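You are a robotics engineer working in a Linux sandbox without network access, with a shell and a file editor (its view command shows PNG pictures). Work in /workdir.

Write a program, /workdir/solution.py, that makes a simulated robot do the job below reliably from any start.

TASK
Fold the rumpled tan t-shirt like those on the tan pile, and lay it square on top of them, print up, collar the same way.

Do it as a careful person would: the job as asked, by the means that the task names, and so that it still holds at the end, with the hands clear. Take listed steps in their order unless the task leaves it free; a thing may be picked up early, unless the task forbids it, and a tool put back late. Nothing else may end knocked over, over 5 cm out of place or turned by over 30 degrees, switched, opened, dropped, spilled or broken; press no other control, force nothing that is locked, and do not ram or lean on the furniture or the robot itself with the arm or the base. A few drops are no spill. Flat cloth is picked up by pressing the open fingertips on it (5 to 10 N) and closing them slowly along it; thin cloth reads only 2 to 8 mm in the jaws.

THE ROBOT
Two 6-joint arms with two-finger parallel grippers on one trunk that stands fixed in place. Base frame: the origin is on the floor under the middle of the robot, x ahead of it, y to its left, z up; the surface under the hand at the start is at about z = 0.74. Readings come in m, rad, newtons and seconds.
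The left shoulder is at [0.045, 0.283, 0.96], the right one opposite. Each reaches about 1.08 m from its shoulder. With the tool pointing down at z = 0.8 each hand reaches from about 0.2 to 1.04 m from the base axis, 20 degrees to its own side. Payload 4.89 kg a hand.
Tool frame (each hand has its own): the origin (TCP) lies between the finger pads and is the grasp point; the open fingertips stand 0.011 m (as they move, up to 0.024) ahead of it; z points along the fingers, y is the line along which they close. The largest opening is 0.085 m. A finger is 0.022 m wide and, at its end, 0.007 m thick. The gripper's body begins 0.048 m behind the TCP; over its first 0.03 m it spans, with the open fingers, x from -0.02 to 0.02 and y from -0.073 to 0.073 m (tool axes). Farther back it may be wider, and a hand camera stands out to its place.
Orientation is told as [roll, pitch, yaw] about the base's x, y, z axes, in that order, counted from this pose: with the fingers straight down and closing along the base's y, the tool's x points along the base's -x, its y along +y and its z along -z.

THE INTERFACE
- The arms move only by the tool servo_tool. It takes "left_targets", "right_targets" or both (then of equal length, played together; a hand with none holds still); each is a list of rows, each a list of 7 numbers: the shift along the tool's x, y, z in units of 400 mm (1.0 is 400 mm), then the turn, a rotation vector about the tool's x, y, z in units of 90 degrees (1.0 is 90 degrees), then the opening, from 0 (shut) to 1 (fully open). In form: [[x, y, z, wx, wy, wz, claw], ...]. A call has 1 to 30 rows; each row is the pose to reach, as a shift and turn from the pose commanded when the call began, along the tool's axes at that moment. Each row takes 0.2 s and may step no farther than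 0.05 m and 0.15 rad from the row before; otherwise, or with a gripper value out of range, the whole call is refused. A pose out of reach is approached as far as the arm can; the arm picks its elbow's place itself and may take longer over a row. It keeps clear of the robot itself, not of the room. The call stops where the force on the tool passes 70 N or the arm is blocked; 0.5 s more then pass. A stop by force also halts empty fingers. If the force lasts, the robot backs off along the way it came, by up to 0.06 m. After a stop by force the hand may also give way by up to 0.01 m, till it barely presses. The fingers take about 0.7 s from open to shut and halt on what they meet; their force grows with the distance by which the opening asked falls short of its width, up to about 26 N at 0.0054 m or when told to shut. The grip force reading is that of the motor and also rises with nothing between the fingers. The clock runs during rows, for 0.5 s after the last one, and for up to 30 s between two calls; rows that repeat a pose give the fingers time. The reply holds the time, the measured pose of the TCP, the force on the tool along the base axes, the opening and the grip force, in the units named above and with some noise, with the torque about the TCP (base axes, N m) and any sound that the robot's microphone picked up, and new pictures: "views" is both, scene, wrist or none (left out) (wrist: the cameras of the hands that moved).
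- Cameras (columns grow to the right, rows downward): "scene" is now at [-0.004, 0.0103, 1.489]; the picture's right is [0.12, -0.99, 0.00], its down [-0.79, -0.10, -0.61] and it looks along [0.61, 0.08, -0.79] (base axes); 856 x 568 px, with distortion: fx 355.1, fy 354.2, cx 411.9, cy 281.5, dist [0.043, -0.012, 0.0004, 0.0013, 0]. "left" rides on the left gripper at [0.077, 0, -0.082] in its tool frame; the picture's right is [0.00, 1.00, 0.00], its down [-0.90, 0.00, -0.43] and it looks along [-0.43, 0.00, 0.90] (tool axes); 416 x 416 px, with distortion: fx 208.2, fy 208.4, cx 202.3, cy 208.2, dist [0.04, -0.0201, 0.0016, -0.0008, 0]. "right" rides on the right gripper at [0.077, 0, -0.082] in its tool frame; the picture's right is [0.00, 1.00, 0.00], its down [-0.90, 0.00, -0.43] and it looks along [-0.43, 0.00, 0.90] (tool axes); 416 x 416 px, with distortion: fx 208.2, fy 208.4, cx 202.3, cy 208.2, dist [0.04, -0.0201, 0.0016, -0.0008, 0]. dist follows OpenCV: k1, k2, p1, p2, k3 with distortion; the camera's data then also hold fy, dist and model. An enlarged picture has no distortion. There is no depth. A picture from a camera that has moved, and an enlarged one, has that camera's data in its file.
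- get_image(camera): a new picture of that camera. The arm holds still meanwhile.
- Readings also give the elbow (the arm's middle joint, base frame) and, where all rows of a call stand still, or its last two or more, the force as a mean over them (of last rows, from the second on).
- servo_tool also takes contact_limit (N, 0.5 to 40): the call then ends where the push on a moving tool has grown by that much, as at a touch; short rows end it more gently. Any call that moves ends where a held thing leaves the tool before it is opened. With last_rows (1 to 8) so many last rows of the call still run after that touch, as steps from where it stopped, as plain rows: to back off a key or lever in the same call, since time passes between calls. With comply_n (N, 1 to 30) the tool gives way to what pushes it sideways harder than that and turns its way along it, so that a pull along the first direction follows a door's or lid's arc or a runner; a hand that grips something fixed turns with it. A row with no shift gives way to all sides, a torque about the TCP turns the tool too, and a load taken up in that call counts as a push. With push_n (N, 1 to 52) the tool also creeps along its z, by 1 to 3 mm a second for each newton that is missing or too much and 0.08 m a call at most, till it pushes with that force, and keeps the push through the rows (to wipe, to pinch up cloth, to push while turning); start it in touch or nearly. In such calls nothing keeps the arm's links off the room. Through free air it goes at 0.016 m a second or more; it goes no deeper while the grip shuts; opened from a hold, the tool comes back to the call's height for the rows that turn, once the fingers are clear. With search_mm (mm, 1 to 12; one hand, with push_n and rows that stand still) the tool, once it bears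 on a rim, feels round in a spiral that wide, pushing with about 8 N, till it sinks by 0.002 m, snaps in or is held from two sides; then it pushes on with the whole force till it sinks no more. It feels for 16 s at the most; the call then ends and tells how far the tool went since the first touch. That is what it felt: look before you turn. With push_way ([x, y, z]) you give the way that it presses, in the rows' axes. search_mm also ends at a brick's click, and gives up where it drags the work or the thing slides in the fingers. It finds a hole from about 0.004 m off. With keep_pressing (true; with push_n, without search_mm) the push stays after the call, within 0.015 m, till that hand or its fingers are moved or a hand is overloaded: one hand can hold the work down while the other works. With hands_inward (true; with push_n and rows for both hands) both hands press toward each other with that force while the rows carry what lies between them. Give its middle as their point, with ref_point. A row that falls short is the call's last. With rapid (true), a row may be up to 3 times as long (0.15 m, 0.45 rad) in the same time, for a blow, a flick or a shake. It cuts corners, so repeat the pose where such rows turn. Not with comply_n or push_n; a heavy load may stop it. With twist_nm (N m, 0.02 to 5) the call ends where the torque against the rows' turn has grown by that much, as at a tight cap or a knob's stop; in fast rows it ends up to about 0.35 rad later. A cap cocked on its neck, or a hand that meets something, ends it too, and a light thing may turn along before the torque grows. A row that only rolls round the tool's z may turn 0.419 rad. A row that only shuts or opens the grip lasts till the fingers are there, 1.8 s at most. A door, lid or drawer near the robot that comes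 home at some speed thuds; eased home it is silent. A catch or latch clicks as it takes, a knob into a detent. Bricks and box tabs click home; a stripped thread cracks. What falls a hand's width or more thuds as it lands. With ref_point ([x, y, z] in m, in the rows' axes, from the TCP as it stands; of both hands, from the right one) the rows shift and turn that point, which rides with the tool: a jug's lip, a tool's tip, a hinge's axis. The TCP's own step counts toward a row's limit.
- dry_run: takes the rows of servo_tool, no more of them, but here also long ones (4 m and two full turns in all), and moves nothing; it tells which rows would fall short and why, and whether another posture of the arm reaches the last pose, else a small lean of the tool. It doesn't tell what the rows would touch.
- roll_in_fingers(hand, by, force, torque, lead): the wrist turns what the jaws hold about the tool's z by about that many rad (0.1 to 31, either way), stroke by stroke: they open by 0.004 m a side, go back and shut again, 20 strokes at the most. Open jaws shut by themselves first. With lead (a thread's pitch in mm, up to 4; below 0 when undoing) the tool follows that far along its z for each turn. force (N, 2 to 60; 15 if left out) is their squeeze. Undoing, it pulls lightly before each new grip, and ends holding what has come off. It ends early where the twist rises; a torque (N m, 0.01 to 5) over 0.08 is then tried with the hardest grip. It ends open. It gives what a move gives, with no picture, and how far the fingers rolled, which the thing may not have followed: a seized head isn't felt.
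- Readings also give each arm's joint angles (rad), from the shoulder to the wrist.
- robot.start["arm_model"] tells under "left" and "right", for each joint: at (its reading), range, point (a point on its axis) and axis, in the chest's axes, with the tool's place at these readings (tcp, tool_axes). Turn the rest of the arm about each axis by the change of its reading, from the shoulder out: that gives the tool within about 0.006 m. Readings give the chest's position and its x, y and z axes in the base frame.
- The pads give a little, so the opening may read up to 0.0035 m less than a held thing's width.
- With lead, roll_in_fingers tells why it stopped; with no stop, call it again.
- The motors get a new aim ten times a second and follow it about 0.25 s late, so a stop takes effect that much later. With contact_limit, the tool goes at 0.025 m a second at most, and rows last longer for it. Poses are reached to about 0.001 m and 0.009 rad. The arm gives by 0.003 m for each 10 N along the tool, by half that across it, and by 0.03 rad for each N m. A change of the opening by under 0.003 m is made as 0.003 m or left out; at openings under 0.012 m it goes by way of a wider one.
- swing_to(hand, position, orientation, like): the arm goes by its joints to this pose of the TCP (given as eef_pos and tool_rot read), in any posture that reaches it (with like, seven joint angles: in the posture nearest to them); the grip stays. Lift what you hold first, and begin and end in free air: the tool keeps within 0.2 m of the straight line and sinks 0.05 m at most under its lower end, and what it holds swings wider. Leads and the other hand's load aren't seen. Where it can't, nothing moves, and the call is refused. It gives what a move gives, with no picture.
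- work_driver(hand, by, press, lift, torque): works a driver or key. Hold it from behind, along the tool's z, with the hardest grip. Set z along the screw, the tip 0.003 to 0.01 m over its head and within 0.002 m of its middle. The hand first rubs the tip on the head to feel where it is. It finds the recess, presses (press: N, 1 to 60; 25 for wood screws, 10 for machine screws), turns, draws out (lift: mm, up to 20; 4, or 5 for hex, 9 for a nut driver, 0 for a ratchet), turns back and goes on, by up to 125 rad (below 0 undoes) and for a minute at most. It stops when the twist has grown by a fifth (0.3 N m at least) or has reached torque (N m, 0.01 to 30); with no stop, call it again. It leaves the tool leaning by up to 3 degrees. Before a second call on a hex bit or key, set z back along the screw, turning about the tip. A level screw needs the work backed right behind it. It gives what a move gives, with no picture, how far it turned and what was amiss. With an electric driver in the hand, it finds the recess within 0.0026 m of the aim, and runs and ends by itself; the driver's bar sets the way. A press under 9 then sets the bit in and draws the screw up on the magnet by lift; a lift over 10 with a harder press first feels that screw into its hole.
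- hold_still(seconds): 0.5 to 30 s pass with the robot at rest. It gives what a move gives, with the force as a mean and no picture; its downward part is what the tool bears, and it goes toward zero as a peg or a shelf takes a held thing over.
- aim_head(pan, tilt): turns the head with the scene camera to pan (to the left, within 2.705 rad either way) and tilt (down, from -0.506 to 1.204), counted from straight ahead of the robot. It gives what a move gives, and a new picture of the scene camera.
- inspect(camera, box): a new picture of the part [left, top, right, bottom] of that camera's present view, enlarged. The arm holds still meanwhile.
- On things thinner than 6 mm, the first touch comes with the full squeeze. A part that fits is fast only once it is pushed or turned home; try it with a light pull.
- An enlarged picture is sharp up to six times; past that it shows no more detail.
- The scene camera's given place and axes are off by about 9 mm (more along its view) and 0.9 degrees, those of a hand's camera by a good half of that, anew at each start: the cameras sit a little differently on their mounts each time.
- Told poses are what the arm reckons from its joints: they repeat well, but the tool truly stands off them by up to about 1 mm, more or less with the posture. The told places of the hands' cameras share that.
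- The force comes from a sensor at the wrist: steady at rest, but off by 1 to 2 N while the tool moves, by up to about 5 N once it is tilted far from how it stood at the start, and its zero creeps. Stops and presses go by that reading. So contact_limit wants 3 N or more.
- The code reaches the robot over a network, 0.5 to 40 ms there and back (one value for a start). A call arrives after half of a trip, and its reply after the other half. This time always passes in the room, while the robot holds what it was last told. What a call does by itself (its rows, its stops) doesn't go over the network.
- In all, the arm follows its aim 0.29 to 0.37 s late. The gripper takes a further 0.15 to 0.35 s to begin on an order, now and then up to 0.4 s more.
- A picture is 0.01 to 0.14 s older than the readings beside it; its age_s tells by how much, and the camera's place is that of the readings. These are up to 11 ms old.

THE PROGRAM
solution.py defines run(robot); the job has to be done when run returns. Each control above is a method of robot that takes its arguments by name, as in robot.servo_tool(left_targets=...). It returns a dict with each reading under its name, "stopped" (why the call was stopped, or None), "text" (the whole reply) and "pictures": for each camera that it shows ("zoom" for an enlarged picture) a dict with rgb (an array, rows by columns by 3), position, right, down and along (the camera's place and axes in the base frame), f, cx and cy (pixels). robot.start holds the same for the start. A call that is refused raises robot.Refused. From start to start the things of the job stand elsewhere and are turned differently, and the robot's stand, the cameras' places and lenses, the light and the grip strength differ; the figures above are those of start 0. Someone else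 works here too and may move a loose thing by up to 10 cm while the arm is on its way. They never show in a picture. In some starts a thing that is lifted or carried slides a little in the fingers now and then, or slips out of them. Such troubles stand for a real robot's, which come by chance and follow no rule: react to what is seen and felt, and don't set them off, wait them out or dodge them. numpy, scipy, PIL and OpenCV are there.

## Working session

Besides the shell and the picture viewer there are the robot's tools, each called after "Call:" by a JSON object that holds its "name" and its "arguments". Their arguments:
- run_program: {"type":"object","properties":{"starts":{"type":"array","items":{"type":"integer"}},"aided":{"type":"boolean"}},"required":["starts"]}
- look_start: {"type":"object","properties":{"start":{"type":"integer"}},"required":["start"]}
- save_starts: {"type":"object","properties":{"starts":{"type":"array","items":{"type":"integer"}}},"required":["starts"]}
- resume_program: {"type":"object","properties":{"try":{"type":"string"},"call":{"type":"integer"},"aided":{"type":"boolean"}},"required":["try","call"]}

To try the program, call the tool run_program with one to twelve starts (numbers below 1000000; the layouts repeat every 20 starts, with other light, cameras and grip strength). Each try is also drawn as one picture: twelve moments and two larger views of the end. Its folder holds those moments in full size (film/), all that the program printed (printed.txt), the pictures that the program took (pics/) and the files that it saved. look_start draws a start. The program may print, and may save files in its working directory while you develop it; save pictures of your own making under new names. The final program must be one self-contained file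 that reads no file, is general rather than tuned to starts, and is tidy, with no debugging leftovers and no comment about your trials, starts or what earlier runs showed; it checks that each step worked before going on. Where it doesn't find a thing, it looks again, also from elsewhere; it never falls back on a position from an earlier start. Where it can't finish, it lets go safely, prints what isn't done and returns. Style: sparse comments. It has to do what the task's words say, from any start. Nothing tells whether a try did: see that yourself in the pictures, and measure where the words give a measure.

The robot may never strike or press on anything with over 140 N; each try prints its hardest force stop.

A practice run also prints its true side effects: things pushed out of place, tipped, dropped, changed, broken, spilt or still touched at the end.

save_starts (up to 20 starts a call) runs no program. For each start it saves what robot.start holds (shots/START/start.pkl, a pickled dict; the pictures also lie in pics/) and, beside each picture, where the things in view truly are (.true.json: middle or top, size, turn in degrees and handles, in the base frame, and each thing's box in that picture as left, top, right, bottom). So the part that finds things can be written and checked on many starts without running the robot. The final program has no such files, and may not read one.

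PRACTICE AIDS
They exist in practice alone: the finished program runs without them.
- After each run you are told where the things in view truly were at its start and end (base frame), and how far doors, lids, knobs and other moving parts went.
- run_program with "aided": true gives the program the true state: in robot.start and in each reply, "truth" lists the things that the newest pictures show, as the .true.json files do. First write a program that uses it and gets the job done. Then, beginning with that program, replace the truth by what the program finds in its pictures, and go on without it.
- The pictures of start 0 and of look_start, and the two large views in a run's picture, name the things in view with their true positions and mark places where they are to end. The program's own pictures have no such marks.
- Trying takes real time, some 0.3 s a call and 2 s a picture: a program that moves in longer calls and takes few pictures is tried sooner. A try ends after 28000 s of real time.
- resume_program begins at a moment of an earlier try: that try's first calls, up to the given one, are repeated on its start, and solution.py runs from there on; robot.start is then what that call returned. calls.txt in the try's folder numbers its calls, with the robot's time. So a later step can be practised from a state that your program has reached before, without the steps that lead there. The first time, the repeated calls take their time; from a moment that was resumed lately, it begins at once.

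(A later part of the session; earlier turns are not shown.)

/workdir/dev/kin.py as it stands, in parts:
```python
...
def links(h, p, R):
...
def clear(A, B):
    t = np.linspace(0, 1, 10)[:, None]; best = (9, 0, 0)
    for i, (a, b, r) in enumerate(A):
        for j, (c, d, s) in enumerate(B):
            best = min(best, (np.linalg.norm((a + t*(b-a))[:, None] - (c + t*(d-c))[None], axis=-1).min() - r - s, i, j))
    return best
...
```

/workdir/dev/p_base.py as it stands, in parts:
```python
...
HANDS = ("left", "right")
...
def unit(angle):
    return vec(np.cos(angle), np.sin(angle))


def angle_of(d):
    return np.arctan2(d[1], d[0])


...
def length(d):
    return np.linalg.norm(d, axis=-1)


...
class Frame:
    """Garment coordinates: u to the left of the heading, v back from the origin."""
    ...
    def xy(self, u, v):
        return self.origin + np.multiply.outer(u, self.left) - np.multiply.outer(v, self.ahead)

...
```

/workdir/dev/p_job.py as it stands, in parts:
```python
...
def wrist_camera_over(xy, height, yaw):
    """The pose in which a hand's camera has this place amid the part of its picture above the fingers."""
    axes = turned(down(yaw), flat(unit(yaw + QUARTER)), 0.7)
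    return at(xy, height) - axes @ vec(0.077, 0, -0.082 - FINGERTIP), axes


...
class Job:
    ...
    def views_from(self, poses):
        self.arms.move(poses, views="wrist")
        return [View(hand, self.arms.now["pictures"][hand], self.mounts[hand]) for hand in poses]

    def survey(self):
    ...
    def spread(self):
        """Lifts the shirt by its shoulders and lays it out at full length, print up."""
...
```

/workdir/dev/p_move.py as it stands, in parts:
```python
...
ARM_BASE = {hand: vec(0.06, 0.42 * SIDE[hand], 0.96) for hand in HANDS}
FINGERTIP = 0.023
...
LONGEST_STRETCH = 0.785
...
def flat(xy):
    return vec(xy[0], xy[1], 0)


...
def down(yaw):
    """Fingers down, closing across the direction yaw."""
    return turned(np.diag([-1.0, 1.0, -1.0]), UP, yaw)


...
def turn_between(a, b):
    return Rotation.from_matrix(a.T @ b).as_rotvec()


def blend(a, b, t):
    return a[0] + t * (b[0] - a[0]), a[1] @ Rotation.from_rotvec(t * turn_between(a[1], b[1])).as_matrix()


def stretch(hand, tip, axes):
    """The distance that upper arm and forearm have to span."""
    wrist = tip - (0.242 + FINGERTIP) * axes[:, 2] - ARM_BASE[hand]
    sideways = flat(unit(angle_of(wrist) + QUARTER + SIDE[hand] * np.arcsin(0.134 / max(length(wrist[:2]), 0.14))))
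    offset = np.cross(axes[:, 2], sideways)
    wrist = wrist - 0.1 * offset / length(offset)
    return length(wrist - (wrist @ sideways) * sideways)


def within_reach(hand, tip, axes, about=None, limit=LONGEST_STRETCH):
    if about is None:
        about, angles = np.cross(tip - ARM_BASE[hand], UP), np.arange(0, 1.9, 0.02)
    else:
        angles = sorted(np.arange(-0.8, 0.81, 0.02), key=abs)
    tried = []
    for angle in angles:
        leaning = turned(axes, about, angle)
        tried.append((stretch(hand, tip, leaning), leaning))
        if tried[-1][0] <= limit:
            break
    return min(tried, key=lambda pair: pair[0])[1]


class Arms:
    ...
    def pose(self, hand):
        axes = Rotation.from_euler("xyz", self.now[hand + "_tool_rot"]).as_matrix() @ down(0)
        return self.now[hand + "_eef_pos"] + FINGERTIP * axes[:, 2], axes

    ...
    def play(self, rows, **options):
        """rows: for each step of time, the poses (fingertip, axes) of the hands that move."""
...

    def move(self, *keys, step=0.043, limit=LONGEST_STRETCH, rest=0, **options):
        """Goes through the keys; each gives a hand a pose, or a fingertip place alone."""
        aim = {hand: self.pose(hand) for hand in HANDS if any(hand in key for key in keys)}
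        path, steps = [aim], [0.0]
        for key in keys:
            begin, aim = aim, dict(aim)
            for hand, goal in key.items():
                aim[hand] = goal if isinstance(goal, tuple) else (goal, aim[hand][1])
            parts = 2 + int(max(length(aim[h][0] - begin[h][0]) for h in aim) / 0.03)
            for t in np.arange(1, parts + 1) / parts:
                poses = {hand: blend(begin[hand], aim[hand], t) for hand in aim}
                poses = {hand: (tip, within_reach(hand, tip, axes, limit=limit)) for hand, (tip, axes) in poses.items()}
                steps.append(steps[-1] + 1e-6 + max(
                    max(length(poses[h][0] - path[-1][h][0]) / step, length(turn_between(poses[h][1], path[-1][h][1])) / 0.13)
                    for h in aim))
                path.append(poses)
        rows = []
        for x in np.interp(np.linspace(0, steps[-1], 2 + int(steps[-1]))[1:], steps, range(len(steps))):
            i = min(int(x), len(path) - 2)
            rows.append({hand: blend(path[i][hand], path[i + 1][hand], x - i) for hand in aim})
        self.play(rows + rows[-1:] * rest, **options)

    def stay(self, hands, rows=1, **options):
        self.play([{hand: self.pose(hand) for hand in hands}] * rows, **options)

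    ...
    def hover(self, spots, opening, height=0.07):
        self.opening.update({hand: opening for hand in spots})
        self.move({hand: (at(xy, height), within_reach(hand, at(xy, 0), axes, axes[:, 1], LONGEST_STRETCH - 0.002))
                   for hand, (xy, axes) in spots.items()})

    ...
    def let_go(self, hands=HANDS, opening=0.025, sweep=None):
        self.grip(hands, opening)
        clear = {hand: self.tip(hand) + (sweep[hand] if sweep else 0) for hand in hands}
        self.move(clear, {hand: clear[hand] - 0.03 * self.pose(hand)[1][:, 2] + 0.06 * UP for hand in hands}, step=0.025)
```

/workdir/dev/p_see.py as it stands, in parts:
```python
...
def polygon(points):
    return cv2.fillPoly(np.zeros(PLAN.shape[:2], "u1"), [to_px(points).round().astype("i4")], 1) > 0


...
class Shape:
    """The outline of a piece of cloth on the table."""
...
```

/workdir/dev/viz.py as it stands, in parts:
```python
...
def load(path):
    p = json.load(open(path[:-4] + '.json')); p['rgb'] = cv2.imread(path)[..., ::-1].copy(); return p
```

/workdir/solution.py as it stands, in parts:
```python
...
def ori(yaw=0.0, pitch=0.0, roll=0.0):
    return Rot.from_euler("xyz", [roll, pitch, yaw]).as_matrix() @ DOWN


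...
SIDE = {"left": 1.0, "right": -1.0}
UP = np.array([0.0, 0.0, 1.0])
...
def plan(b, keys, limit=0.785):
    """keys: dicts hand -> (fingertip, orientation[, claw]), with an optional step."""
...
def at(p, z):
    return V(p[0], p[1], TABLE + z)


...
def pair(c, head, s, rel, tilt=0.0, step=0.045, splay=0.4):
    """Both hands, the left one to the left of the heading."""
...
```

```bash
cd /workdir; cat > dev/h_dev.py <<'E'


# ---- dev harness ----
import pickle, time, traceback
KEYS = {0: 0.5077, 1: 0.6649, 2: 0.5792, 3: 0.5861, 4: 0.5961, 5: 0.5382, 6: 0.5582, 7: 0.5989, 8: 0.5277, 9: 0.5854, 10: 0.5611, 11: 0.5457, 12: 0.6034, 13: 0.6743, 14: 0.6708, 15: 0.5381, 16: 0.6681, 17: 0.5246, 18: 0.5241, 19: 0.6138}
V = {}
T0 = time.time()


def log(*a):
    with open("log.txt", "a") as f:
        print(*a, file=f)


class Spy:
    def __init__(self, robot):
        self.robot, self.start, self.Refused, self.n, self.last = robot, robot.start, robot.Refused, 0, robot.start

    def __getattr__(self, name):
        def call(**k):
            stack = [f.name for f in traceback.extract_stack()[:-1] if f.name not in ("play", "run", "<module>", "call")][-4:]
            if name == "servo_tool" and "views" not in k and stack[-1] == "move" and stack[-2] in FILM:
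                k["views"] = "scene"
            r = self.last = getattr(self.robot, name)(**k)
            self.n += 1
            if name == "servo_tool":
                log(f"{self.n} {'/'.join(stack[-3:])} t={r['time_s']:.1f} real={time.time()-T0:.0f}", *[
                    f"| {h[0]} {np.round(r[h+'_eef_pos'], 3).tolist()} F={r[h+'_ft_force']} o={r[h+'_opening']*1000:.1f} g={r[h+'_grip_force']}" for h in HANDS], r["stopped"] or "")
            return r
        return call


FILM = ("spread", "turn_over", "fold_side", "fold_hem", "stack")
plain_look, plain_take = Job.look, Job.take


def look(self, *a, **k):
    try:
        return plain_look(self, *a, **k)
    finally:
        self.looks = getattr(self, "looks", -1) + 1
        pickle.dump({"views": [(v.camera, dict(v.picture)) for v in self.views], "mounts": self.mounts, "truth": self.robot.last.get("truth")}, open(f"look_{self.looks}.pkl", "wb"))
        log(f"LOOK {self.looks} after call {self.robot.n}", [{k: t[k] for k in ("own_corners", "neck", "top_z")} for t in self.robot.last.get("truth", []) if t["name"] == "tan t-shirt"])


def take(self, spots, *a, **k):
    log(f"SPOTS {self.looks}", [[*np.round(xy, 4).tolist(), round(float(angle_of(axes[:, 1])), 2)] for xy, axes in spots.values()])
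    return plain_take(self, spots, *a, **k)


plain_fit = fit_mounts


def fit_mounts(views):
    pickle.dump([(v.camera, dict(v.picture)) for v in views], open("survey.pkl", "wb"))
    return plain_fit(views)


Job.look, Job.take = look, take


def layout(robot):
    return min(KEYS, key=lambda n: abs(KEYS[n] - robot.start["left_eef_pos"][0]))
E
cat > dev/r6.py <<'E'


ORDER = [0, 1, 2, 3, 4, 8, 13, 15, 5, 12, 19, 10]
OPTIONS = dict(
    u1=(0.185, 0.17, 0.2), pull=(1.2, 0.7), in2=(0.016, 0.016, 0.026), hem3="uvuu", in3=(0.016, 0.016, 0.026, 0.012),
    sleeve=("tip", "cuff", "mid"), arc3=(0.6, 0.6, 0.6, 0.9, 0.9, 0.35), in4=(0.016, 0.01), v4=(0.04,), arc4=(0.2, 0.2, 0.11, 0.11), sweep4=(0.03, 0.03, 0.0),
    open5=(0.05, 0.04), v5=(0.065,), tilt5=(0.2, 0.2, 0.35), f5=(10,))


def run(robot):
    n = ORDER.index(layout(robot))
    V.update({k: v[n % len(v)] for k, v in OPTIONS.items()})
    log(V)
    job = Job(Spy(robot))
    try:
        job.survey()
        p = job.pile
        log("PILE", p.height, p.size, p.frame.origin, p.frame.heading, "TABLE", job.table.near, job.table.far, job.table.left)
        job.look()
        frame = job.spread()
        for step in (job.turn_over, job.fold_side, job.fold_hem, job.stack):
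            job.look()
            frame = step(frame)
        job.look()
    except Trouble as e:
        print("trouble", e)
        log("TROUBLE", e)
        if not isinstance(e, Interrupted):
            job.arms.let_go()
            job.look()
E
cat > dev/build.sh <<'E'
#!/bin/sh
cd /workdir/dev; cat p_base.py p_see.py p_pile.py p_move.py p_job.py h_dev.py $1.py > ../solution.py
E
chmod +x dev/build.sh; dev/build.sh r6
cat > dev/fake2.py <<'E'
import sys, pickle, os, numpy as np, importlib.util, types
sys.path.insert(0, '/workdir/dev')
from scipy.spatial.transform import Rotation as Rot
import kin
spec = importlib.util.spec_from_file_location('sol', '/workdir/solution.py'); m = importlib.util.module_from_spec(spec); spec.loader.exec_module(m)
OFF = {5: (.05, -.05), 9: (.05, -.05), 6: (.05, 0), 10: (0, .05), 11: (0, -.05), 12: (.1, .1), 18: (.1, .05), 19: (.1, 0), 7: (.1, 0)}
VERB = '-v' in sys.argv
class Fake:
    Refused = RuntimeError
    def __init__(self, n):
        self.start = pickle.load(open(f'/workdir/shots/{n}/start.pkl', 'rb')); self.s = dict(self.start); self.n = 0
        self.P = {h: (np.array(self.s[h+'_eef_pos']), kin.ori()) for h in kin.HANDS}; self.q6 = {}
    def servo_tool(self, **k):
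        self.n += 1; rows = {}; self.s = dict(self.s)
        for h in kin.HANDS:
            t = k.get(h + '_targets')
            if t:
                p, R = self.P[h]; rows[h] = [(p + R @ np.array(r[:3]) * .4, R @ Rot.from_rotvec(np.array(r[3:6]) * np.pi / 2).as_matrix()) for r in t]
                for a, b in zip([(p, R)] + rows[h], rows[h]):
                    if np.linalg.norm(a[0]-b[0]) > .0485 or Rot.from_matrix(a[1].T @ b[1]).magnitude() > .14: print('  STEP', self.n, h, np.linalg.norm(a[0]-b[0]), Rot.from_matrix(a[1].T @ b[1]).magnitude())
                n = len(t); self.s[h+'_opening'] = max(t[-1][6] * .085, .004)
        worst = (9,); st = q6 = 0; q5 = 9; lean = 0
        for i in range(n):
            for h in rows: self.P[h] = rows[h][i]
            L = {h: kin.links(h, *self.P[h]) for h in kin.HANDS}
            worst = min(worst, kin.clear(L['left'][0], L['right'][0]) + (i,)); st = max(st, *[L[h][1] for h in L]); q6 = max(q6, *[abs(L[h][2]) for h in L])
            q5 = min(q5, *[np.sin(L[h][3]) for h in L])
        import traceback
        where = '/'.join([f.name for f in traceback.extract_stack() if f.name not in ('play', 'run', '<module>', 'call', 'servo_tool', 'move')][-2:])
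        if VERB or worst[0] < 0.035 or st > 0.80 or q6 > 2.85 or q5 < .4: print(f'  {self.n} {where} n={n} clear {worst[0]:.3f} {worst[1:]} st {st:.3f} q6 {q6:.2f} sinq5 {q5:.2f}', *[f'{self.P[h][0].round(2)} {np.degrees(np.arccos(-self.P[h][1][2,2])):.0f}' for h in kin.HANDS])
        self.s['time_s'] += n * .2 + .5
        for h in kin.HANDS:
            p, R = self.P[h]
            self.s[h+'_ft_force'] = [0, 0, k.get('push_n', 0)]
            self.s[h+'_eef_pos'] = list(p); self.s[h+'_tool_rot'] = list(Rot.from_matrix(R @ kin.DOWN).as_euler('xyz'))
        if 'tauten' in where:
            self.pull = getattr(self, 'pull', 0) + .35; self.s['right_ft_force'] = [0, self.pull**2, 0]
        return self.s
    def aim_head(self, **k): return self.s
    def inspect(self, **k): return {'pictures': {'zoom': self.start['pictures']['scene']}}
TOP = [(0, .018), (.04, .014), (.06, .009), (.079, 0), (.088, .01), (.098, .019), (.125, .032), (.14, .037)]
FULL = TOP + [(.205, .07), (.36, .19), (.29, .3), (.235, .27), (.235, .688)]
def shape(frame, left, right):
    u, v = np.array(left + [(-a, b) for a, b in right[::-1]]).T
    return m.Shape(m.polygon(frame.xy(u, v)))
os.makedirs('/tmp/fake', exist_ok=True); os.chdir('/tmp/fake')
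import json
for n in map(int, [a for a in sys.argv[1:] if a != '-v']):
    d = np.array(OFF.get(n, (0, 0))); print('start', n, d)
    t = [t for t in json.load(open(f'/workdir/shots/{n}/pics/000_scene.true.json'))['things'] if t['name'] == 'tan t-shirt'][0]
    a, c = np.array(t['own_corners'][2:4]); yaw = np.arctan2(-(c - a)[0], (c - a)[1]) - 0.045
    table = types.SimpleNamespace(near=.27+d[0], far=.977+d[0], left=.437+d[1], right=-.762+d[1], cloth=lambda *a, **k: state['shape'].mask, tone=lambda v, h: (state['shape'].mask * 1., state['shape'].mask | True))
    pile = types.SimpleNamespace(height=.037, size=[.272, .349], frame=m.Frame(d + (.696, -.563), 0.02), mask=m.polygon(d + [(.34, -.7), (.69, -.7), (.69, -.43), (.34, -.43)]))
    state = {'shape': shape(m.Frame(np.array(t['neck'][:2]) + .017 * m.unit(yaw), yaw), FULL[:-1] + [(.2, .35)], FULL[:-1] + [(.2, .35)])}
    m.fit_mounts = lambda views: {c: np.zeros(6) for c in m.CAMERAS}; m.Table = lambda v: table
    def find_pile(self, *a): self.views_from({"right": m.wrist_camera_over(d + (.516, -.563), 0.42, 0)}); self.pile = pile
    m.Job.find_pile = find_pile
    if not hasattr(m, 'orig'): m.orig = {k: getattr(m.Job, k) for k in m.FILM}
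    S = TOP + [(.14, .688)]; Q = TOP + [(.14, .36)]
    for name, (l, r) in zip(m.FILM, ((FULL, FULL), (FULL, S), (S, S), (Q, Q))):
        def wrapped(self, *a, name=name, l=l, r=r):
            f = m.orig[name](self, *a); state['shape'] = shape(f, l, r); return f
        setattr(m.Job, name, wrapped)
    f = Fake(n); m.run(f); print('  time', round(f.s['time_s']), 'calls', f.n)
E
time python dev/fake2.py 0 -v
```

```text
start 0 [0 0]
  1 survey/views_from n=6 clear 0.377 (1, 1, 5) st 0.589 q6 0.09 sinq5 1.00 [0.5  0.28 1.15] 0 [ 0.5  -0.28  1.15] 0
  2 survey/views_from n=11 clear 0.287 (4, 4, 10) st 0.604 q6 1.23 sinq5 1.00 [0.62 0.12 1.02] 0 [ 0.55 -0.25  1.02] nan
  3 survey/views_from n=11 clear 0.311 (4, 4, 0) st 0.619 q6 2.60 sinq5 1.00 [0.62 0.15 1.07] 0 [ 0.6  -0.5   1.07] nan
  4 survey/views_from n=16 clear 0.238 (5, 5, 14) st 0.763 q6 2.49 sinq5 0.85 [0.62 0.1  0.99] 40 [ 0.55 -0.5   0.99] 40
  5 find_pile/views_from n=7 clear 0.262 (5, 5, 0) st 0.763 q6 0.75 sinq5 0.87 [0.62 0.1  0.99] 40 [ 0.52 -0.56  1.05] 40
  6 look/views_from n=9 clear 0.083 (5, 5, 8) st 0.779 q6 0.65 sinq5 0.89 [0.69 0.23 1.09] 40 [ 0.69 -0.26  1.09] 40
  7 take/hover n=13 clear 0.099 (5, 5, 0) st 0.772 q6 0.71 sinq5 0.91 [0.72 0.23 0.83] nan [ 0.74 -0.09  0.83] 0
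  8 take/pinch n=5 clear 0.176 (6, 6, 0) st 0.651 q6 0.71 sinq5 1.00 [0.72 0.23 0.77] nan [ 0.74 -0.09  0.77] 0
  9 pinch/stay n=3 clear 0.176 (6, 6, 0) st 0.645 q6 0.71 sinq5 1.00 [0.72 0.23 0.77] nan [ 0.74 -0.09  0.77] 0
  10 grip/stay n=1 clear 0.176 (6, 6, 0) st 0.645 q6 0.71 sinq5 1.00 [0.72 0.23 0.77] nan [ 0.74 -0.09  0.77] 0
  11 wrapped/spread n=23 clear 0.041 (1, 6, 22) st 0.785 q6 2.81 sinq5 0.88 [0.59 0.35 1.42] 29 [0.3  0.22 1.44] 36
  12 wrapped/spread n=23 clear 0.037 (1, 6, 0) st 0.784 q6 2.79 sinq5 0.88 [ 0.8  -0.19  0.78] 18 [ 0.54 -0.32  0.78] 11
  13 grip/stay n=1 clear 0.156 (6, 6, 0) st 0.783 q6 1.63 sinq5 0.98 [ 0.8  -0.19  0.78] 18 [ 0.54 -0.32  0.78] 11
  14 spread/let_go n=4 clear 0.155 (6, 6, 3) st 0.782 q6 1.64 sinq5 0.98 [ 0.8  -0.18  0.87] 18 [ 0.53 -0.32  0.87] 11
  15 look/views_from n=21 clear 0.083 (5, 5, 20) st 0.782 q6 1.52 sinq5 0.89 [0.69 0.23 1.09] 40 [ 0.69 -0.26  1.09] 40
  16 take/hover n=18 clear 0.108 (5, 5, 0) st 0.773 q6 1.33 sinq5 0.90 [0.62 0.37 0.83] nan [ 0.78 -0.23  0.83] 0
  17 take/pinch n=5 clear 0.394 (1, 1, 0) st 0.643 q6 1.33 sinq5 1.00 [0.62 0.37 0.77] nan [ 0.78 -0.23  0.77] 0
  18 pinch/stay n=3 clear 0.395 (1, 1, 0) st 0.637 q6 1.33 sinq5 1.00 [0.62 0.37 0.77] nan [ 0.78 -0.23  0.77] 0
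  19 grip/stay n=1 clear 0.395 (1, 1, 0) st 0.637 q6 1.33 sinq5 1.00 [0.62 0.37 0.77] nan [ 0.78 -0.23  0.77] 0
  20 wrapped/turn_over n=15 clear 0.383 (1, 1, 11) st 0.785 q6 1.56 sinq5 1.00 [0.8  0.27 1.31] 21 [ 0.88 -0.31  1.31] 31
  21 tauten/stay n=3 clear 0.392 (1, 1, 0) st 0.785 q6 1.56 sinq5 1.00 [0.8  0.27 1.31] 21 [ 0.88 -0.31  1.31] 31
  22 turn_over/tauten n=3 clear 0.395 (1, 1, 0) st 0.785 q6 1.57 sinq5 1.00 [0.8  0.28 1.31] 21 [ 0.88 -0.31  1.31] 31
  23 turn_over/tauten n=3 clear 0.398 (1, 1, 0) st 0.785 q6 1.59 sinq5 1.00 [0.8  0.29 1.31] 21 [ 0.88 -0.31  1.31] 31
  24 turn_over/tauten n=3 clear 0.402 (1, 1, 0) st 0.785 q6 1.60 sinq5 1.00 [0.8  0.3  1.31] 21 [ 0.88 -0.31  1.31] 31
  25 turn_over/tauten n=3 clear 0.405 (1, 1, 0) st 0.785 q6 1.62 sinq5 1.00 [0.79 0.31 1.31] 21 [ 0.88 -0.31  1.31] 31
  26 wrapped/turn_over n=19 clear 0.380 (1, 1, 14) st 0.783 q6 1.67 sinq5 1.00 [0.3  0.31 0.8 ] nan [ 0.36 -0.31  0.78] 0
  27 wrapped/turn_over n=6 clear 0.382 (1, 1, 3) st 0.251 q6 1.66 sinq5 1.00 [0.41 0.31 0.78] nan [ 0.36 -0.31  0.78] 0
  28 grip/stay n=1 clear 0.385 (1, 1, 0) st 0.251 q6 1.63 sinq5 1.00 [0.41 0.31 0.78] nan [ 0.36 -0.31  0.78] 0
  29 turn_over/let_go n=4 clear 0.370 (1, 1, 3) st 0.288 q6 1.63 sinq5 1.00 [0.41 0.31 0.87] nan [ 0.36 -0.31  0.87] 0
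  30 look/views_from n=21 clear 0.083 (5, 5, 20) st 0.779 q6 1.57 sinq5 0.89 [0.69 0.23 1.09] 40 [ 0.69 -0.26  1.09] 40
  31 take/hover n=16 clear 0.103 (5, 5, 0) st 0.778 q6 1.60 sinq5 0.90 [0.72 0.31 0.83] nan [ 0.83 -0.18  0.83] 0
  32 take/pinch n=5 clear 0.347 (1, 1, 4) st 0.699 q6 1.60 sinq5 1.00 [0.72 0.31 0.77] nan [ 0.83 -0.18  0.77] 0
  33 pinch/stay n=3 clear 0.347 (1, 1, 0) st 0.694 q6 1.60 sinq5 1.00 [0.72 0.31 0.77] nan [ 0.83 -0.18  0.77] 0
  34 grip/stay n=1 clear 0.347 (1, 1, 0) st 0.694 q6 1.60 sinq5 1.00 [0.72 0.31 0.77] nan [ 0.83 -0.18  0.77] 0
  35 wrapped/fold_side n=16 clear 0.344 (1, 1, 2) st 0.687 q6 1.61 sinq5 1.00 [0.58 0.31 0.78] nan [ 0.47 -0.18  0.78] 0
  36 grip/stay n=1 clear 0.361 (1, 1, 0) st 0.420 q6 1.61 sinq5 1.00 [0.58 0.31 0.78] nan [ 0.47 -0.18  0.78] 0
  37 fold_side/let_go n=4 clear 0.367 (1, 1, 0) st 0.443 q6 1.61 sinq5 1.00 [0.58 0.31 0.88] nan [ 0.47 -0.18  0.88] 0
  38 look/views_from n=16 clear 0.083 (5, 5, 15) st 0.779 q6 1.55 sinq5 0.89 [0.69 0.23 1.09] 40 [ 0.69 -0.26  1.09] 40
  39 take/hover n=17 clear 0.030 (0, 5, 16) st 0.765 q6 1.06 sinq5 0.91 [0.62 0.29 0.83] 0 [0.36 0.29 0.83] 17
  40 take/pinch n=5 clear 0.031 (0, 5, 0) st 0.645 q6 1.06 sinq5 0.97 [0.62 0.29 0.77] 0 [0.36 0.29 0.77] 17
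  41 pinch/stay n=3 clear 0.033 (0, 5, 0) st 0.641 q6 1.06 sinq5 0.97 [0.62 0.29 0.77] 0 [0.36 0.29 0.77] 17
  42 grip/stay n=1 clear 0.033 (0, 5, 0) st 0.641 q6 1.06 sinq5 0.97 [0.62 0.29 0.77] 0 [0.36 0.29 0.77] 17
  43 wrapped/fold_hem n=23 clear 0.032 (0, 5, 1) st 0.784 q6 1.05 sinq5 0.97 [ 0.62 -0.28  0.79] 1 [ 0.36 -0.28  0.79] 17
  44 grip/stay n=1 clear 0.129 (7, 5, 0) st 0.784 q6 0.75 sinq5 1.00 [ 0.62 -0.28  0.79] 1 [ 0.36 -0.28  0.79] 17
  45 fold_hem/let_go n=5 clear 0.124 (7, 5, 0) st 0.783 q6 0.77 sinq5 1.00 [ 0.62 -0.31  0.88] 9 [ 0.36 -0.31  0.88] 17
  46 look/views_from n=14 clear 0.081 (5, 5, 12) st 0.781 q6 0.66 sinq5 0.89 [0.69 0.23 1.09] 40 [ 0.69 -0.26  1.09] 40
  47 take/hover n=16 clear 0.005 (5, 4, 8) st 0.759 q6 1.60 sinq5 0.90 [ 0.37 -0.3   0.83] 11 [ 0.62 -0.3   0.83] 11
  48 take/pinch n=5 clear 0.038 (5, 0, 0) st 0.662 q6 1.60 sinq5 0.99 [ 0.37 -0.3   0.77] 11 [ 0.62 -0.3   0.77] 11
  49 pinch/stay n=3 clear 0.046 (5, 0, 0) st 0.657 q6 1.60 sinq5 0.99 [ 0.37 -0.3   0.77] 11 [ 0.62 -0.3   0.77] 11
  50 take/pinch n=5 clear 0.051 (5, 0, 0) st 0.665 q6 1.60 sinq5 0.99 [ 0.39 -0.3   0.77] 11 [ 0.6  -0.3   0.77] 11
  51 grip/stay n=1 clear 0.071 (5, 0, 0) st 0.665 q6 1.60 sinq5 0.99 [ 0.39 -0.3   0.77] 11 [ 0.6  -0.3   0.77] 11
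  52 stack n=30 clear 0.041 (5, 0, 4) st 0.658 q6 1.54 sinq5 0.87 [ 0.37 -0.25  1.14] 40 [ 0.37 -0.48  1.14] 40
  53 stack n=5 clear 0.023 (7, 0, 4) st 0.741 q6 0.90 sinq5 0.91 [ 0.34 -0.46  1.13] 40 [ 0.34 -0.68  1.13] 40
  54 stack n=15 clear 0.021 (7, 0, 0) st 0.804 q6 2.18 sinq5 0.88 [ 0.63 -0.45  0.82] 45 [ 0.63 -0.68  0.82] 40
  55 grip/stay n=1 clear 0.198 (6, 6, 0) st 0.803 q6 2.18 sinq5 0.88 [ 0.63 -0.45  0.82] 45 [ 0.63 -0.68  0.82] 40
  56 stack/let_go n=6 clear 0.245 (6, 6, 0) st 0.781 q6 2.16 sinq5 0.86 [ 0.63 -0.38  0.9 ] 45 [ 0.63 -0.75  0.91] 40
  57 look/views_from n=20 clear 0.083 (5, 5, 19) st 0.785 q6 3.13 sinq5 0.84 [0.69 0.23 1.09] 40 [ 0.69 -0.26  1.09] 40
  time 129 calls 57/workdir/dev/fake2.py:30: RuntimeWarning: invalid value encountered in arccos
  if VERB or worst[0] < 0.035 or st > 0.80 or q6 > 2.85 or q5 < .4: print(f'  {self.n} {where} n={n} clear {worst[0]:.3f} {worst[1:]} st {st:.3f} q6 {q6:.2f} sinq5 {q5:.2f}', *[f'{self.P[h][0].round(2)} {np.degrees(np.arccos(-self.P[h][1][2,2])):.0f}' for h in kin.HANDS])

real	0m2.692s
user	0m2.582s
sys	0m0.148s
```

```bash
cd /workdir; cp runs/005_start0/solution.py /tmp/s5.py; sed 's#/workdir/solution.py#/tmp/s5.py#' dev/fake.py > /tmp/fake5.py; python /tmp/fake5.py 0 1 3 13 2>&1 | grep -v "^[0-9]"
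python - <<'E'
s=open('/workdir/dev/p_move.py').read()
a=s.index('def stretch('); b=s.index('def within_reach')
s=s[:a]+'''def wrist_of(hand, tip, axes):
    """The arm's two wrist points, from its base, and the normal of the plane that the arm moves in."""
    outer = tip - (0.242 + FINGERTIP) * axes[:, 2] - ARM_BASE[hand]
    normal = flat(unit(angle_of(outer) + QUARTER + SIDE[hand] * np.arcsin(0.134 / max(length(outer[:2]), 0.14))))
    offset = np.cross(axes[:, 2], normal)
    return outer - 0.1 * offset / length(offset), outer, normal


def stretch(hand, tip, axes):
    """The distance that upper arm and forearm have to span."""
    inner, _, normal = wrist_of(hand, tip, axes)
    return length(inner - (inner @ normal) * normal)


def last_joint(hand, tip, axes):
    inner, outer, _ = wrist_of(hand, tip, axes)
    return np.arctan2(-axes[:, 0] @ np.cross(outer - inner, axes[:, 2]), -axes[:, 0] @ (outer - inner))


def spheres(hand, tip, axes):
    """The arm as rows of centre and radius."""
    inner, outer, normal = wrist_of(hand, tip, axes)
    out, inward, span = np.cross(normal, UP), -SIDE[hand] * normal, min(stretch(hand, tip, axes), 0.8169)
    rise = np.arctan2(inner[2], inner @ out) + np.arccos((0.425**2 + span**2 - 0.392**2) / (2 * 0.425 * span))
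    elbow = 0.425 * (np.cos(rise) * out + np.sin(rise) * UP)
    palm = tip - ARM_BASE[hand] - 0.095 * axes[:, 2]
    links = [(0.137 * inward, elbow + 0.137 * inward, 0.06), (elbow + 0.17 * inward, elbow - 0.03 * inward, 0.062),
             (elbow, inner - 0.127 * inward, 0.045), (inner - 0.17 * inward, inner, 0.045),
             (1.5 * inner - 0.5 * outer, outer, 0.045), (outer - 0.05 * axes[:, 2], palm, 0.045),
             (palm - 0.05 * axes[:, 1], palm + 0.05 * axes[:, 1], 0.025), (palm, palm + 0.077 * axes[:, 0], 0.022)]
    return np.vstack([np.linspace(np.r_[a + ARM_BASE[hand], r], np.r_[b + ARM_BASE[hand], r], 10) for a, b, r in links])


def clearance(poses):
    left, right = (spheres(hand, *poses[hand]) for hand in HANDS)
    return (length(left[:, None, :3] - right[:, :3]) - left[:, 3:] - right[:, 3]).min()


'''+s[b:]
a=s.index('    def move('); b=s.index('    def stay(')
s=s[:a]+'''    def plan(self, keys, step=0.043, limit=LONGEST_STRETCH):
        """Rows that lead through the keys; each key gives a hand a pose, or a fingertip place alone."""
        aim = {hand: self.pose(hand) for hand in HANDS if any(hand in key for key in keys)}
        path, steps = [aim], [0.0]
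        for key in keys:
            begin, aim = aim, dict(aim)
            for hand, goal in key.items():
                aim[hand] = goal if isinstance(goal, tuple) else (goal, aim[hand][1])
            parts = 2 + int(max(length(aim[h][0] - begin[h][0]) for h in aim) / 0.03)
            for t in np.arange(1, parts + 1) / parts:
                poses = {hand: blend(begin[hand], aim[hand], t) for hand in aim}
                poses = {hand: (tip, within_reach(hand, tip, axes, limit=limit)) for hand, (tip, axes) in poses.items()}
                shift = max(length(poses[h][0] - path[-1][h][0]) for h in aim)
                turn = max(length(turn_between(poses[h][1], path[-1][h][1])) for h in aim)
                steps.append(steps[-1] + max(shift / step, turn / 0.13, 1e-6))
                path.append(poses)
        rows = []
        for x in np.interp(np.linspace(0, steps[-1], 2 + int(steps[-1]))[1:], steps, range(len(steps))):
            i = min(int(x), len(path) - 2)
            rows.append({hand: blend(path[i][hand], path[i + 1][hand], x - i) for hand in aim})
        return rows

    def move(self, *keys, step=0.043, limit=LONGEST_STRETCH, rest=0, **options):
        rows = self.plan(keys, step, limit)
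        self.play(rows + rows[-1:] * rest, **options)

    def travel(self, goal, **options):
        """Takes empty hands to their poses by a way on which the arms stay apart and no wrist winds up."""
        now = {hand: self.pose(hand) for hand in HANDS}

        def merit(rows):
            rolls = np.array([[last_joint(hand, *row[hand]) for hand in row] for row in rows])
            return min(clearance({**now, **row}) for row in rows) - (abs(rolls).max() > 2.95)

        ways = [[goal]] + [[{hand: goal[hand]}, goal] for hand in goal]
        for yaw in (0, -1.2, 1.2):
            home = {hand: (vec(0.52, 0.3 * SIDE[hand], 1.0), down(yaw)) for hand in HANDS}
            ways += [[home] + way for way in ways[:1 + len(goal)]]
        tried = []
        for keys in ways:
            rows = self.plan(keys)
            tried.append((merit(rows), rows))
            if tried[-1][0] > min(0.04, clearance(now) - 0.005, clearance({**now, **rows[-1]}) - 0.005):
                break
        self.play(max(tried, key=lambda pair: pair[0])[1], **options)

'''+s[b:]
s=s.replace('''        self.move({hand: (at(xy, height), within_reach(hand, at(xy, 0), axes, axes[:, 1], LONGEST_STRETCH - 0.002))
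                   for hand''','''        self.travel({hand: (at(xy, height), within_reach(hand, at(xy, 0), axes, axes[:, 1], LONGEST_STRETCH - 0.002))
                     for hand''')
open('/workdir/dev/p_move.py','w').write(s)
s=open('/workdir/dev/p_job.py').read()
s=s.replace('self.arms.move(poses, views="wrist")','self.arms.travel(poses, views="wrist")')
open('/workdir/dev/p_job.py','w').write(s)
s=open('/workdir/dev/fake2.py').read()
s=s.replace("np.arccos(-self.P[h][1][2,2])","np.arccos(min(1,-self.P[h][1][2,2]))").replace("'servo_tool', 'move')","'servo_tool', 'move', 'travel', 'wrapped')")
open('/workdir/dev/fake2.py','w').write(s)
E
dev/build.sh r6; time python dev/fake2.py 0 1 2 5 12 19 10
```

```text
start 0
  call 10 clear 0.023 (1, 6, 23) stretch 0.784 q6 2.91 [0.52 0.38 1.44] [0.3  0.24 1.44]
  call 11 clear 0.039 (1, 6, 0) stretch 0.785 q6 2.89 [ 0.84 -0.13  0.78] [ 0.63 -0.26  0.78]
  call 37 clear 0.010 (0, 5, 19) stretch 0.783 q6 1.10 [0.62 0.28 0.79] [0.37 0.28 0.79]
  call 39 clear 0.029 (0, 4, 3) stretch 0.708 q6 1.09 [0.5  0.28 1.15] [ 0.5  -0.28  1.15]
  time 106 calls 49
start 1
  call 9 clear 0.023 (1, 6, 23) stretch 0.784 q6 2.91 [0.52 0.38 1.44] [0.3  0.24 1.44]
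  call 10 clear 0.023 (1, 6, 4) stretch 0.784 q6 2.91 [0.52 0.38 1.44] [0.3  0.24 1.44]
  call 11 clear 0.039 (1, 6, 0) stretch 0.785 q6 2.89 [ 0.84 -0.13  0.78] [ 0.63 -0.26  0.78]
  call 34 clear 0.010 (0, 5, 19) stretch 0.783 q6 1.10 [0.62 0.28 0.79] [0.37 0.28 0.79]
  call 36 clear 0.029 (0, 4, 3) stretch 0.708 q6 1.09 [0.5  0.28 1.15] [ 0.5  -0.28  1.15]
  call 41 clear 0.030 (6, 6, 16) stretch 0.762 q6 1.71 [ 0.52 -0.01  1.02] [ 0.52 -0.19  1.02]
  call 42 clear 0.036 (6, 6, 0) stretch 0.752 q6 0.75 [ 0.42 -0.4   1.05] [ 0.38 -0.59  1.05]
  time 103 calls 45
start 3
  call 10 clear 0.023 (1, 6, 22) stretch 0.784 q6 2.91 [0.52 0.38 1.44] [0.3  0.24 1.44]
  call 11 clear 0.023 (1, 6, 4) stretch 0.784 q6 2.91 [0.52 0.38 1.44] [0.3  0.24 1.44]
  call 12 clear 0.039 (1, 6, 0) stretch 0.785 q6 2.89 [ 0.84 -0.13  0.78] [ 0.63 -0.26  0.78]
  call 38 clear 0.028 (0, 5, 16) stretch 0.782 q6 2.65 [0.61 0.28 0.79] [0.39 0.28 0.79]
  call 39 clear 0.033 (4, 5, 0) stretch 0.662 q6 2.61 [0.61 0.28 0.79] [0.39 0.28 0.79]
  call 40 clear 0.034 (4, 5, 0) stretch 0.713 q6 2.65 [0.5  0.28 1.15] [ 0.5  -0.28  1.15]
  time 108 calls 50
start 13
  call 10 clear 0.023 (1, 6, 23) stretch 0.784 q6 2.91 [0.52 0.38 1.44] [0.3  0.24 1.44]
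  call 11 clear 0.039 (1, 6, 0) stretch 0.785 q6 2.89 [ 0.84 -0.13  0.78] [ 0.63 -0.26  0.78]
  call 37 clear 0.010 (0, 5, 19) stretch 0.783 q6 1.10 [0.62 0.28 0.79] [0.37 0.28 0.79]
  call 39 clear 0.029 (0, 4, 3) stretch 0.708 q6 1.09 [0.5  0.28 1.15] [ 0.5  -0.28  1.15]
  time 106 calls 48
start 0 [0 0]
  39 take/hover n=17 clear 0.030 (0, 5, 16) st 0.765 q6 1.06 sinq5 0.91 [0.62 0.29 0.83] 0 [0.36 0.29 0.83] 17
  40 take/pinch n=5 clear 0.031 (0, 5, 0) st 0.645 q6 1.06 sinq5 0.97 [0.62 0.29 0.77] 0 [0.36 0.29 0.77] 17
  41 pinch/stay n=3 clear 0.033 (0, 5, 0) st 0.641 q6 1.06 sinq5 0.97 [0.62 0.29 0.77] 0 [0.36 0.29 0.77] 17
  42 grip/stay n=1 clear 0.033 (0, 5, 0) st 0.641 q6 1.06 sinq5 0.97 [0.62 0.29 0.77] 0 [0.36 0.29 0.77] 17
  43 fold_hem n=23 clear 0.032 (0, 5, 1) st 0.784 q6 1.05 sinq5 0.97 [ 0.62 -0.28  0.79] 1 [ 0.36 -0.28  0.79] 17
  53 stack n=5 clear 0.023 (7, 0, 4) st 0.741 q6 0.90 sinq5 0.91 [ 0.34 -0.46  1.13] 40 [ 0.34 -0.68  1.13] 40
  54 stack n=15 clear 0.021 (7, 0, 0) st 0.804 q6 2.18 sinq5 0.88 [ 0.63 -0.45  0.82] 45 [ 0.63 -0.68  0.82] 40
  55 grip/stay n=1 clear 0.198 (6, 6, 0) st 0.803 q6 2.18 sinq5 0.88 [ 0.63 -0.45  0.82] 45 [ 0.63 -0.68  0.82] 40
  time 133 calls 58
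start 1 [0 0]
  38 take/hover n=17 clear 0.022 (0, 5, 16) st 0.766 q6 1.06 sinq5 0.91 [0.63 0.29 0.83] 0 [0.36 0.29 0.83] 17
  39 take/pinch n=5 clear 0.024 (0, 5, 0) st 0.643 q6 1.06 sinq5 0.97 [0.63 0.29 0.77] 0 [0.36 0.29 0.77] 17
  40 pinch/stay n=3 clear 0.026 (0, 5, 0) st 0.639 q6 1.06 sinq5 0.97 [0.63 0.29 0.77] 0 [0.36 0.29 0.77] 17
  41 grip/stay n=1 clear 0.026 (0, 5, 0) st 0.639 q6 1.06 sinq5 0.97 [0.63 0.29 0.77] 0 [0.36 0.29 0.77] 17
  42 fold_hem n=23 clear 0.024 (0, 5, 1) st 0.783 q6 1.06 sinq5 0.97 [ 0.62 -0.28  0.79] 2 [ 0.36 -0.28  0.79] 17
  46 take/hover n=23 clear 0.031 (5, 0, 22) st 0.779 q6 1.60 sinq5 0.90 [ 0.36 -0.3   0.83] 11 [ 0.63 -0.3   0.83] 11
  47 take/pinch n=5 clear 0.032 (5, 0, 0) st 0.660 q6 1.60 sinq5 0.98 [ 0.36 -0.3   0.77] 11 [ 0.63 -0.3   0.77] 11
  51 stack n=30 clear 0.031 (5, 0, 4) st 0.655 q6 1.54 sinq5 0.87 [ 0.37 -0.24  1.14] 40 [ 0.37 -0.49  1.14] 40
  52 stack n=5 clear 0.023 (6, 0, 4) st 0.733 q6 0.89 sinq5 0.91 [ 0.34 -0.45  1.13] 40 [ 0.34 -0.69  1.13] 40
  53 stack n=15 clear 0.021 (6, 0, 0) st 0.805 q6 2.17 sinq5 0.88 [ 0.63 -0.44  0.82] 41 [ 0.63 -0.69  0.82] 40
  54 grip/stay n=1 clear 0.211 (6, 6, 0) st 0.805 q6 2.17 sinq5 0.88 [ 0.63 -0.44  0.82] 41 [ 0.63 -0.69  0.82] 40
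  time 134 calls 57
start 2 [0 0]
  12 spread n=23 clear 0.035 (1, 6, 0) st 0.785 q6 2.77 sinq5 0.88 [ 0.81 -0.17  0.78] 17 [ 0.54 -0.32  0.78] 11
  39 take/hover n=17 clear 0.030 (0, 5, 16) st 0.765 q6 1.06 sinq5 0.91 [0.62 0.29 0.83] 0 [0.36 0.29 0.83] 17
  40 take/pinch n=5 clear 0.031 (0, 5, 0) st 0.645 q6 1.06 sinq5 0.97 [0.62 0.29 0.77] 0 [0.36 0.29 0.77] 17
  41 pinch/stay n=3 clear 0.033 (0, 5, 0) st 0.641 q6 1.06 sinq5 0.97 [0.62 0.29 0.77] 0 [0.36 0.29 0.77] 17
  42 grip/stay n=1 clear 0.033 (0, 5, 0) st 0.641 q6 1.06 sinq5 0.97 [0.62 0.29 0.77] 0 [0.36 0.29 0.77] 17
  43 fold_hem n=20 clear 0.034 (0, 5, 0) st 0.784 q6 1.05 sinq5 0.97 [ 0.62 -0.28  0.79] 1 [ 0.36 -0.28  0.79] 17
  47 take/hover n=16 clear -0.014 (5, 0, 15) st 0.757 q6 1.59 sinq5 0.90 [ 0.36 -0.3   0.83] 20 [ 0.63 -0.3   0.83] 20
  48 take/pinch n=5 clear -0.010 (5, 0, 0) st 0.648 q6 1.59 sinq5 0.95 [ 0.36 -0.3   0.77] 20 [ 0.63 -0.3   0.77] 20
  49 pinch/stay n=3 clear 0.003 (5, 0, 0) st 0.645 q6 1.59 sinq5 0.95 [ 0.36 -0.3   0.77] 20 [ 0.63 -0.3   0.77] 20
  50 take/pinch n=5 clear 0.008 (5, 0, 0) st 0.652 q6 1.59 sinq5 0.95 [ 0.39 -0.3   0.77] 20 [ 0.6  -0.3   0.77] 20
  51 grip/stay n=1 clear 0.028 (5, 0, 0) st 0.652 q6 1.59 sinq5 0.95 [ 0.39 -0.3   0.77] 20 [ 0.6  -0.3   0.77] 20
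  52 stack n=30 clear 0.012 (5, 0, 2) st 0.644 q6 1.53 sinq5 0.87 [ 0.36 -0.29  1.14] 40 [ 0.37 -0.51  1.14] 40
  53 stack n=4 clear 0.023 (7, 0, 3) st 0.741 q6 0.88 sinq5 0.92 [ 0.34 -0.46  1.13] 40 [ 0.34 -0.68  1.13] 40
  54 stack n=15 clear 0.021 (7, 0, 0) st 0.804 q6 2.18 sinq5 0.88 [ 0.63 -0.45  0.82] 45 [ 0.63 -0.68  0.82] 40
  55 grip/stay n=1 clear 0.198 (6, 6, 0) st 0.803 q6 2.18 sinq5 0.88 [ 0.63 -0.45  0.82] 45 [ 0.63 -0.68  0.82] 40
  time 130 calls 58
start 5 [ 0.05 -0.05]
  47 take/hover n=16 clear 0.010 (5, 0, 15) st 0.770 q6 1.65 sinq5 0.89 [ 0.41 -0.35  0.83] 20 [ 0.68 -0.35  0.83] 20
  48 take/pinch n=5 clear 0.014 (5, 0, 0) st 0.708 q6 1.65 sinq5 0.95 [ 0.41 -0.35  0.77] 20 [ 0.68 -0.35  0.77] 20
  49 pinch/stay n=3 clear 0.027 (5, 0, 0) st 0.705 q6 1.65 sinq5 0.95 [ 0.41 -0.35  0.77] 20 [ 0.68 -0.35  0.77] 20
  50 take/pinch n=5 clear 0.031 (5, 0, 0) st 0.713 q6 1.66 sinq5 0.95 [ 0.44 -0.35  0.77] 20 [ 0.65 -0.35  0.77] 20
  52 stack n=30 clear 0.012 (5, 0, 4) st 0.705 q6 1.59 sinq5 0.87 [ 0.41 -0.34  1.14] 40 [ 0.42 -0.56  1.14] 40
  54 stack n=16 clear 0.057 (7, 0, 0) st 0.854 q6 2.18 sinq5 0.85 [ 0.68 -0.5   0.81] 62 [ 0.68 -0.73  0.82] 40
  55 grip/stay n=1 clear 0.226 (6, 6, 0) st 0.854 q6 2.18 sinq5 0.85 [ 0.68 -0.5   0.81] 62 [ 0.68 -0.73  0.82] 40
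  56 stack/let_go n=6 clear 0.238 (1, 0, 0) st 0.835 q6 2.16 sinq5 0.82 [ 0.67 -0.42  0.89] 62 [ 0.68 -0.8   0.91] 40
  time 132 calls 58
start 12 [0.1 0.1]
  11 spread n=23 clear 0.017 (1, 6, 20) st 0.785 q6 2.78 sinq5 0.84 [0.68 0.45 1.41] 34 [0.4  0.32 1.43] 54
  12 spread n=23 clear -0.000 (1, 6, 1) st 0.784 q6 2.76 sinq5 0.86 [ 0.9  -0.08  0.78] 24 [ 0.64 -0.22  0.78] 11
  time 133 calls 57
start 19 [0.1 0. ]
  54 stack n=16 clear 0.112 (6, 0, 0) st 0.845 q6 2.27 sinq5 0.82 [ 0.72 -0.45  0.81] 62 [ 0.73 -0.68  0.82] 40
  55 grip/stay n=1 clear 0.226 (6, 6, 0) st 0.845 q6 2.27 sinq5 0.82 [ 0.72 -0.45  0.81] 62 [ 0.73 -0.68  0.82] 40
  56 stack/let_go n=6 clear 0.259 (1, 0, 0) st 0.827 q6 2.25 sinq5 0.79 [ 0.72 -0.37  0.89] 62 [ 0.73 -0.75  0.91] 40
  time 135 calls 58
start 10 [0.   0.05]
  11 spread n=24 clear 0.012 (1, 6, 22) st 0.784 q6 2.79 sinq5 0.88 [0.6  0.41 1.4 ] 29 [0.3  0.27 1.44] 41
  12 spread n=23 clear 0.005 (1, 6, 0) st 0.784 q6 2.77 sinq5 0.88 [ 0.81 -0.12  0.78] 11 [ 0.54 -0.27  0.78] 11
  38 take/hover n=17 clear 0.018 (0, 4, 16) st 0.767 q6 1.09 sinq5 0.90 [0.63 0.34 0.83] 0 [0.36 0.34 0.83] 17
  39 take/pinch n=5 clear 0.020 (0, 4, 0) st 0.690 q6 1.09 sinq5 0.96 [0.63 0.34 0.77] 0 [0.36 0.34 0.77] 17
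  40 pinch/stay n=3 clear 0.028 (0, 5, 0) st 0.686 q6 1.09 sinq5 0.96 [0.63 0.34 0.77] 0 [0.36 0.34 0.77] 17
  41 grip/stay n=1 clear 0.028 (0, 5, 0) st 0.686 q6 1.09 sinq5 0.96 [0.63 0.34 0.77] 0 [0.36 0.34 0.77] 17
  42 fold_hem n=20 clear 0.022 (0, 5, 2) st 0.755 q6 1.09 sinq5 0.96 [ 0.63 -0.23  0.79] 0 [ 0.36 -0.23  0.79] 17
  46 take/hover n=16 clear -0.015 (5, 0, 15) st 0.766 q6 1.52 sinq5 0.90 [ 0.36 -0.25  0.83] 20 [ 0.63 -0.25  0.83] 20
  47 take/pinch n=5 clear -0.011 (5, 0, 0) st 0.599 q6 1.52 sinq5 0.95 [ 0.36 -0.25  0.77] 20 [ 0.63 -0.25  0.77] 20
  48 pinch/stay n=3 clear 0.003 (5, 0, 0) st 0.595 q6 1.52 sinq5 0.95 [ 0.36 -0.25  0.77] 20 [ 0.63 -0.25  0.77] 20
  49 take/pinch n=4 clear 0.008 (5, 0, 0) st 0.601 q6 1.52 sinq5 0.95 [ 0.38 -0.25  0.77] 20 [ 0.61 -0.25  0.77] 20
  50 grip/stay n=1 clear 0.023 (5, 0, 0) st 0.601 q6 1.52 sinq5 0.95 [ 0.38 -0.25  0.77] 20 [ 0.61 -0.25  0.77] 20
  51 stack n=30 clear 0.018 (5, 0, 1) st 0.629 q6 1.46 sinq5 0.85 [ 0.36 -0.23  1.14] 40 [ 0.37 -0.47  1.14] 40
  52 stack n=4 clear 0.027 (6, 0, 3) st 0.690 q6 0.92 sinq5 0.91 [ 0.34 -0.4   1.13] 40 [ 0.34 -0.64  1.13] 40
  53 stack n=15 clear 0.025 (6, 0, 0) st 0.768 q6 2.22 sinq5 0.88 [ 0.63 -0.39  0.82] 40 [ 0.63 -0.64  0.82] 40
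  time 129 calls 57
real	0m19.068s
user	0m18.835s
sys	0m0.267s
```

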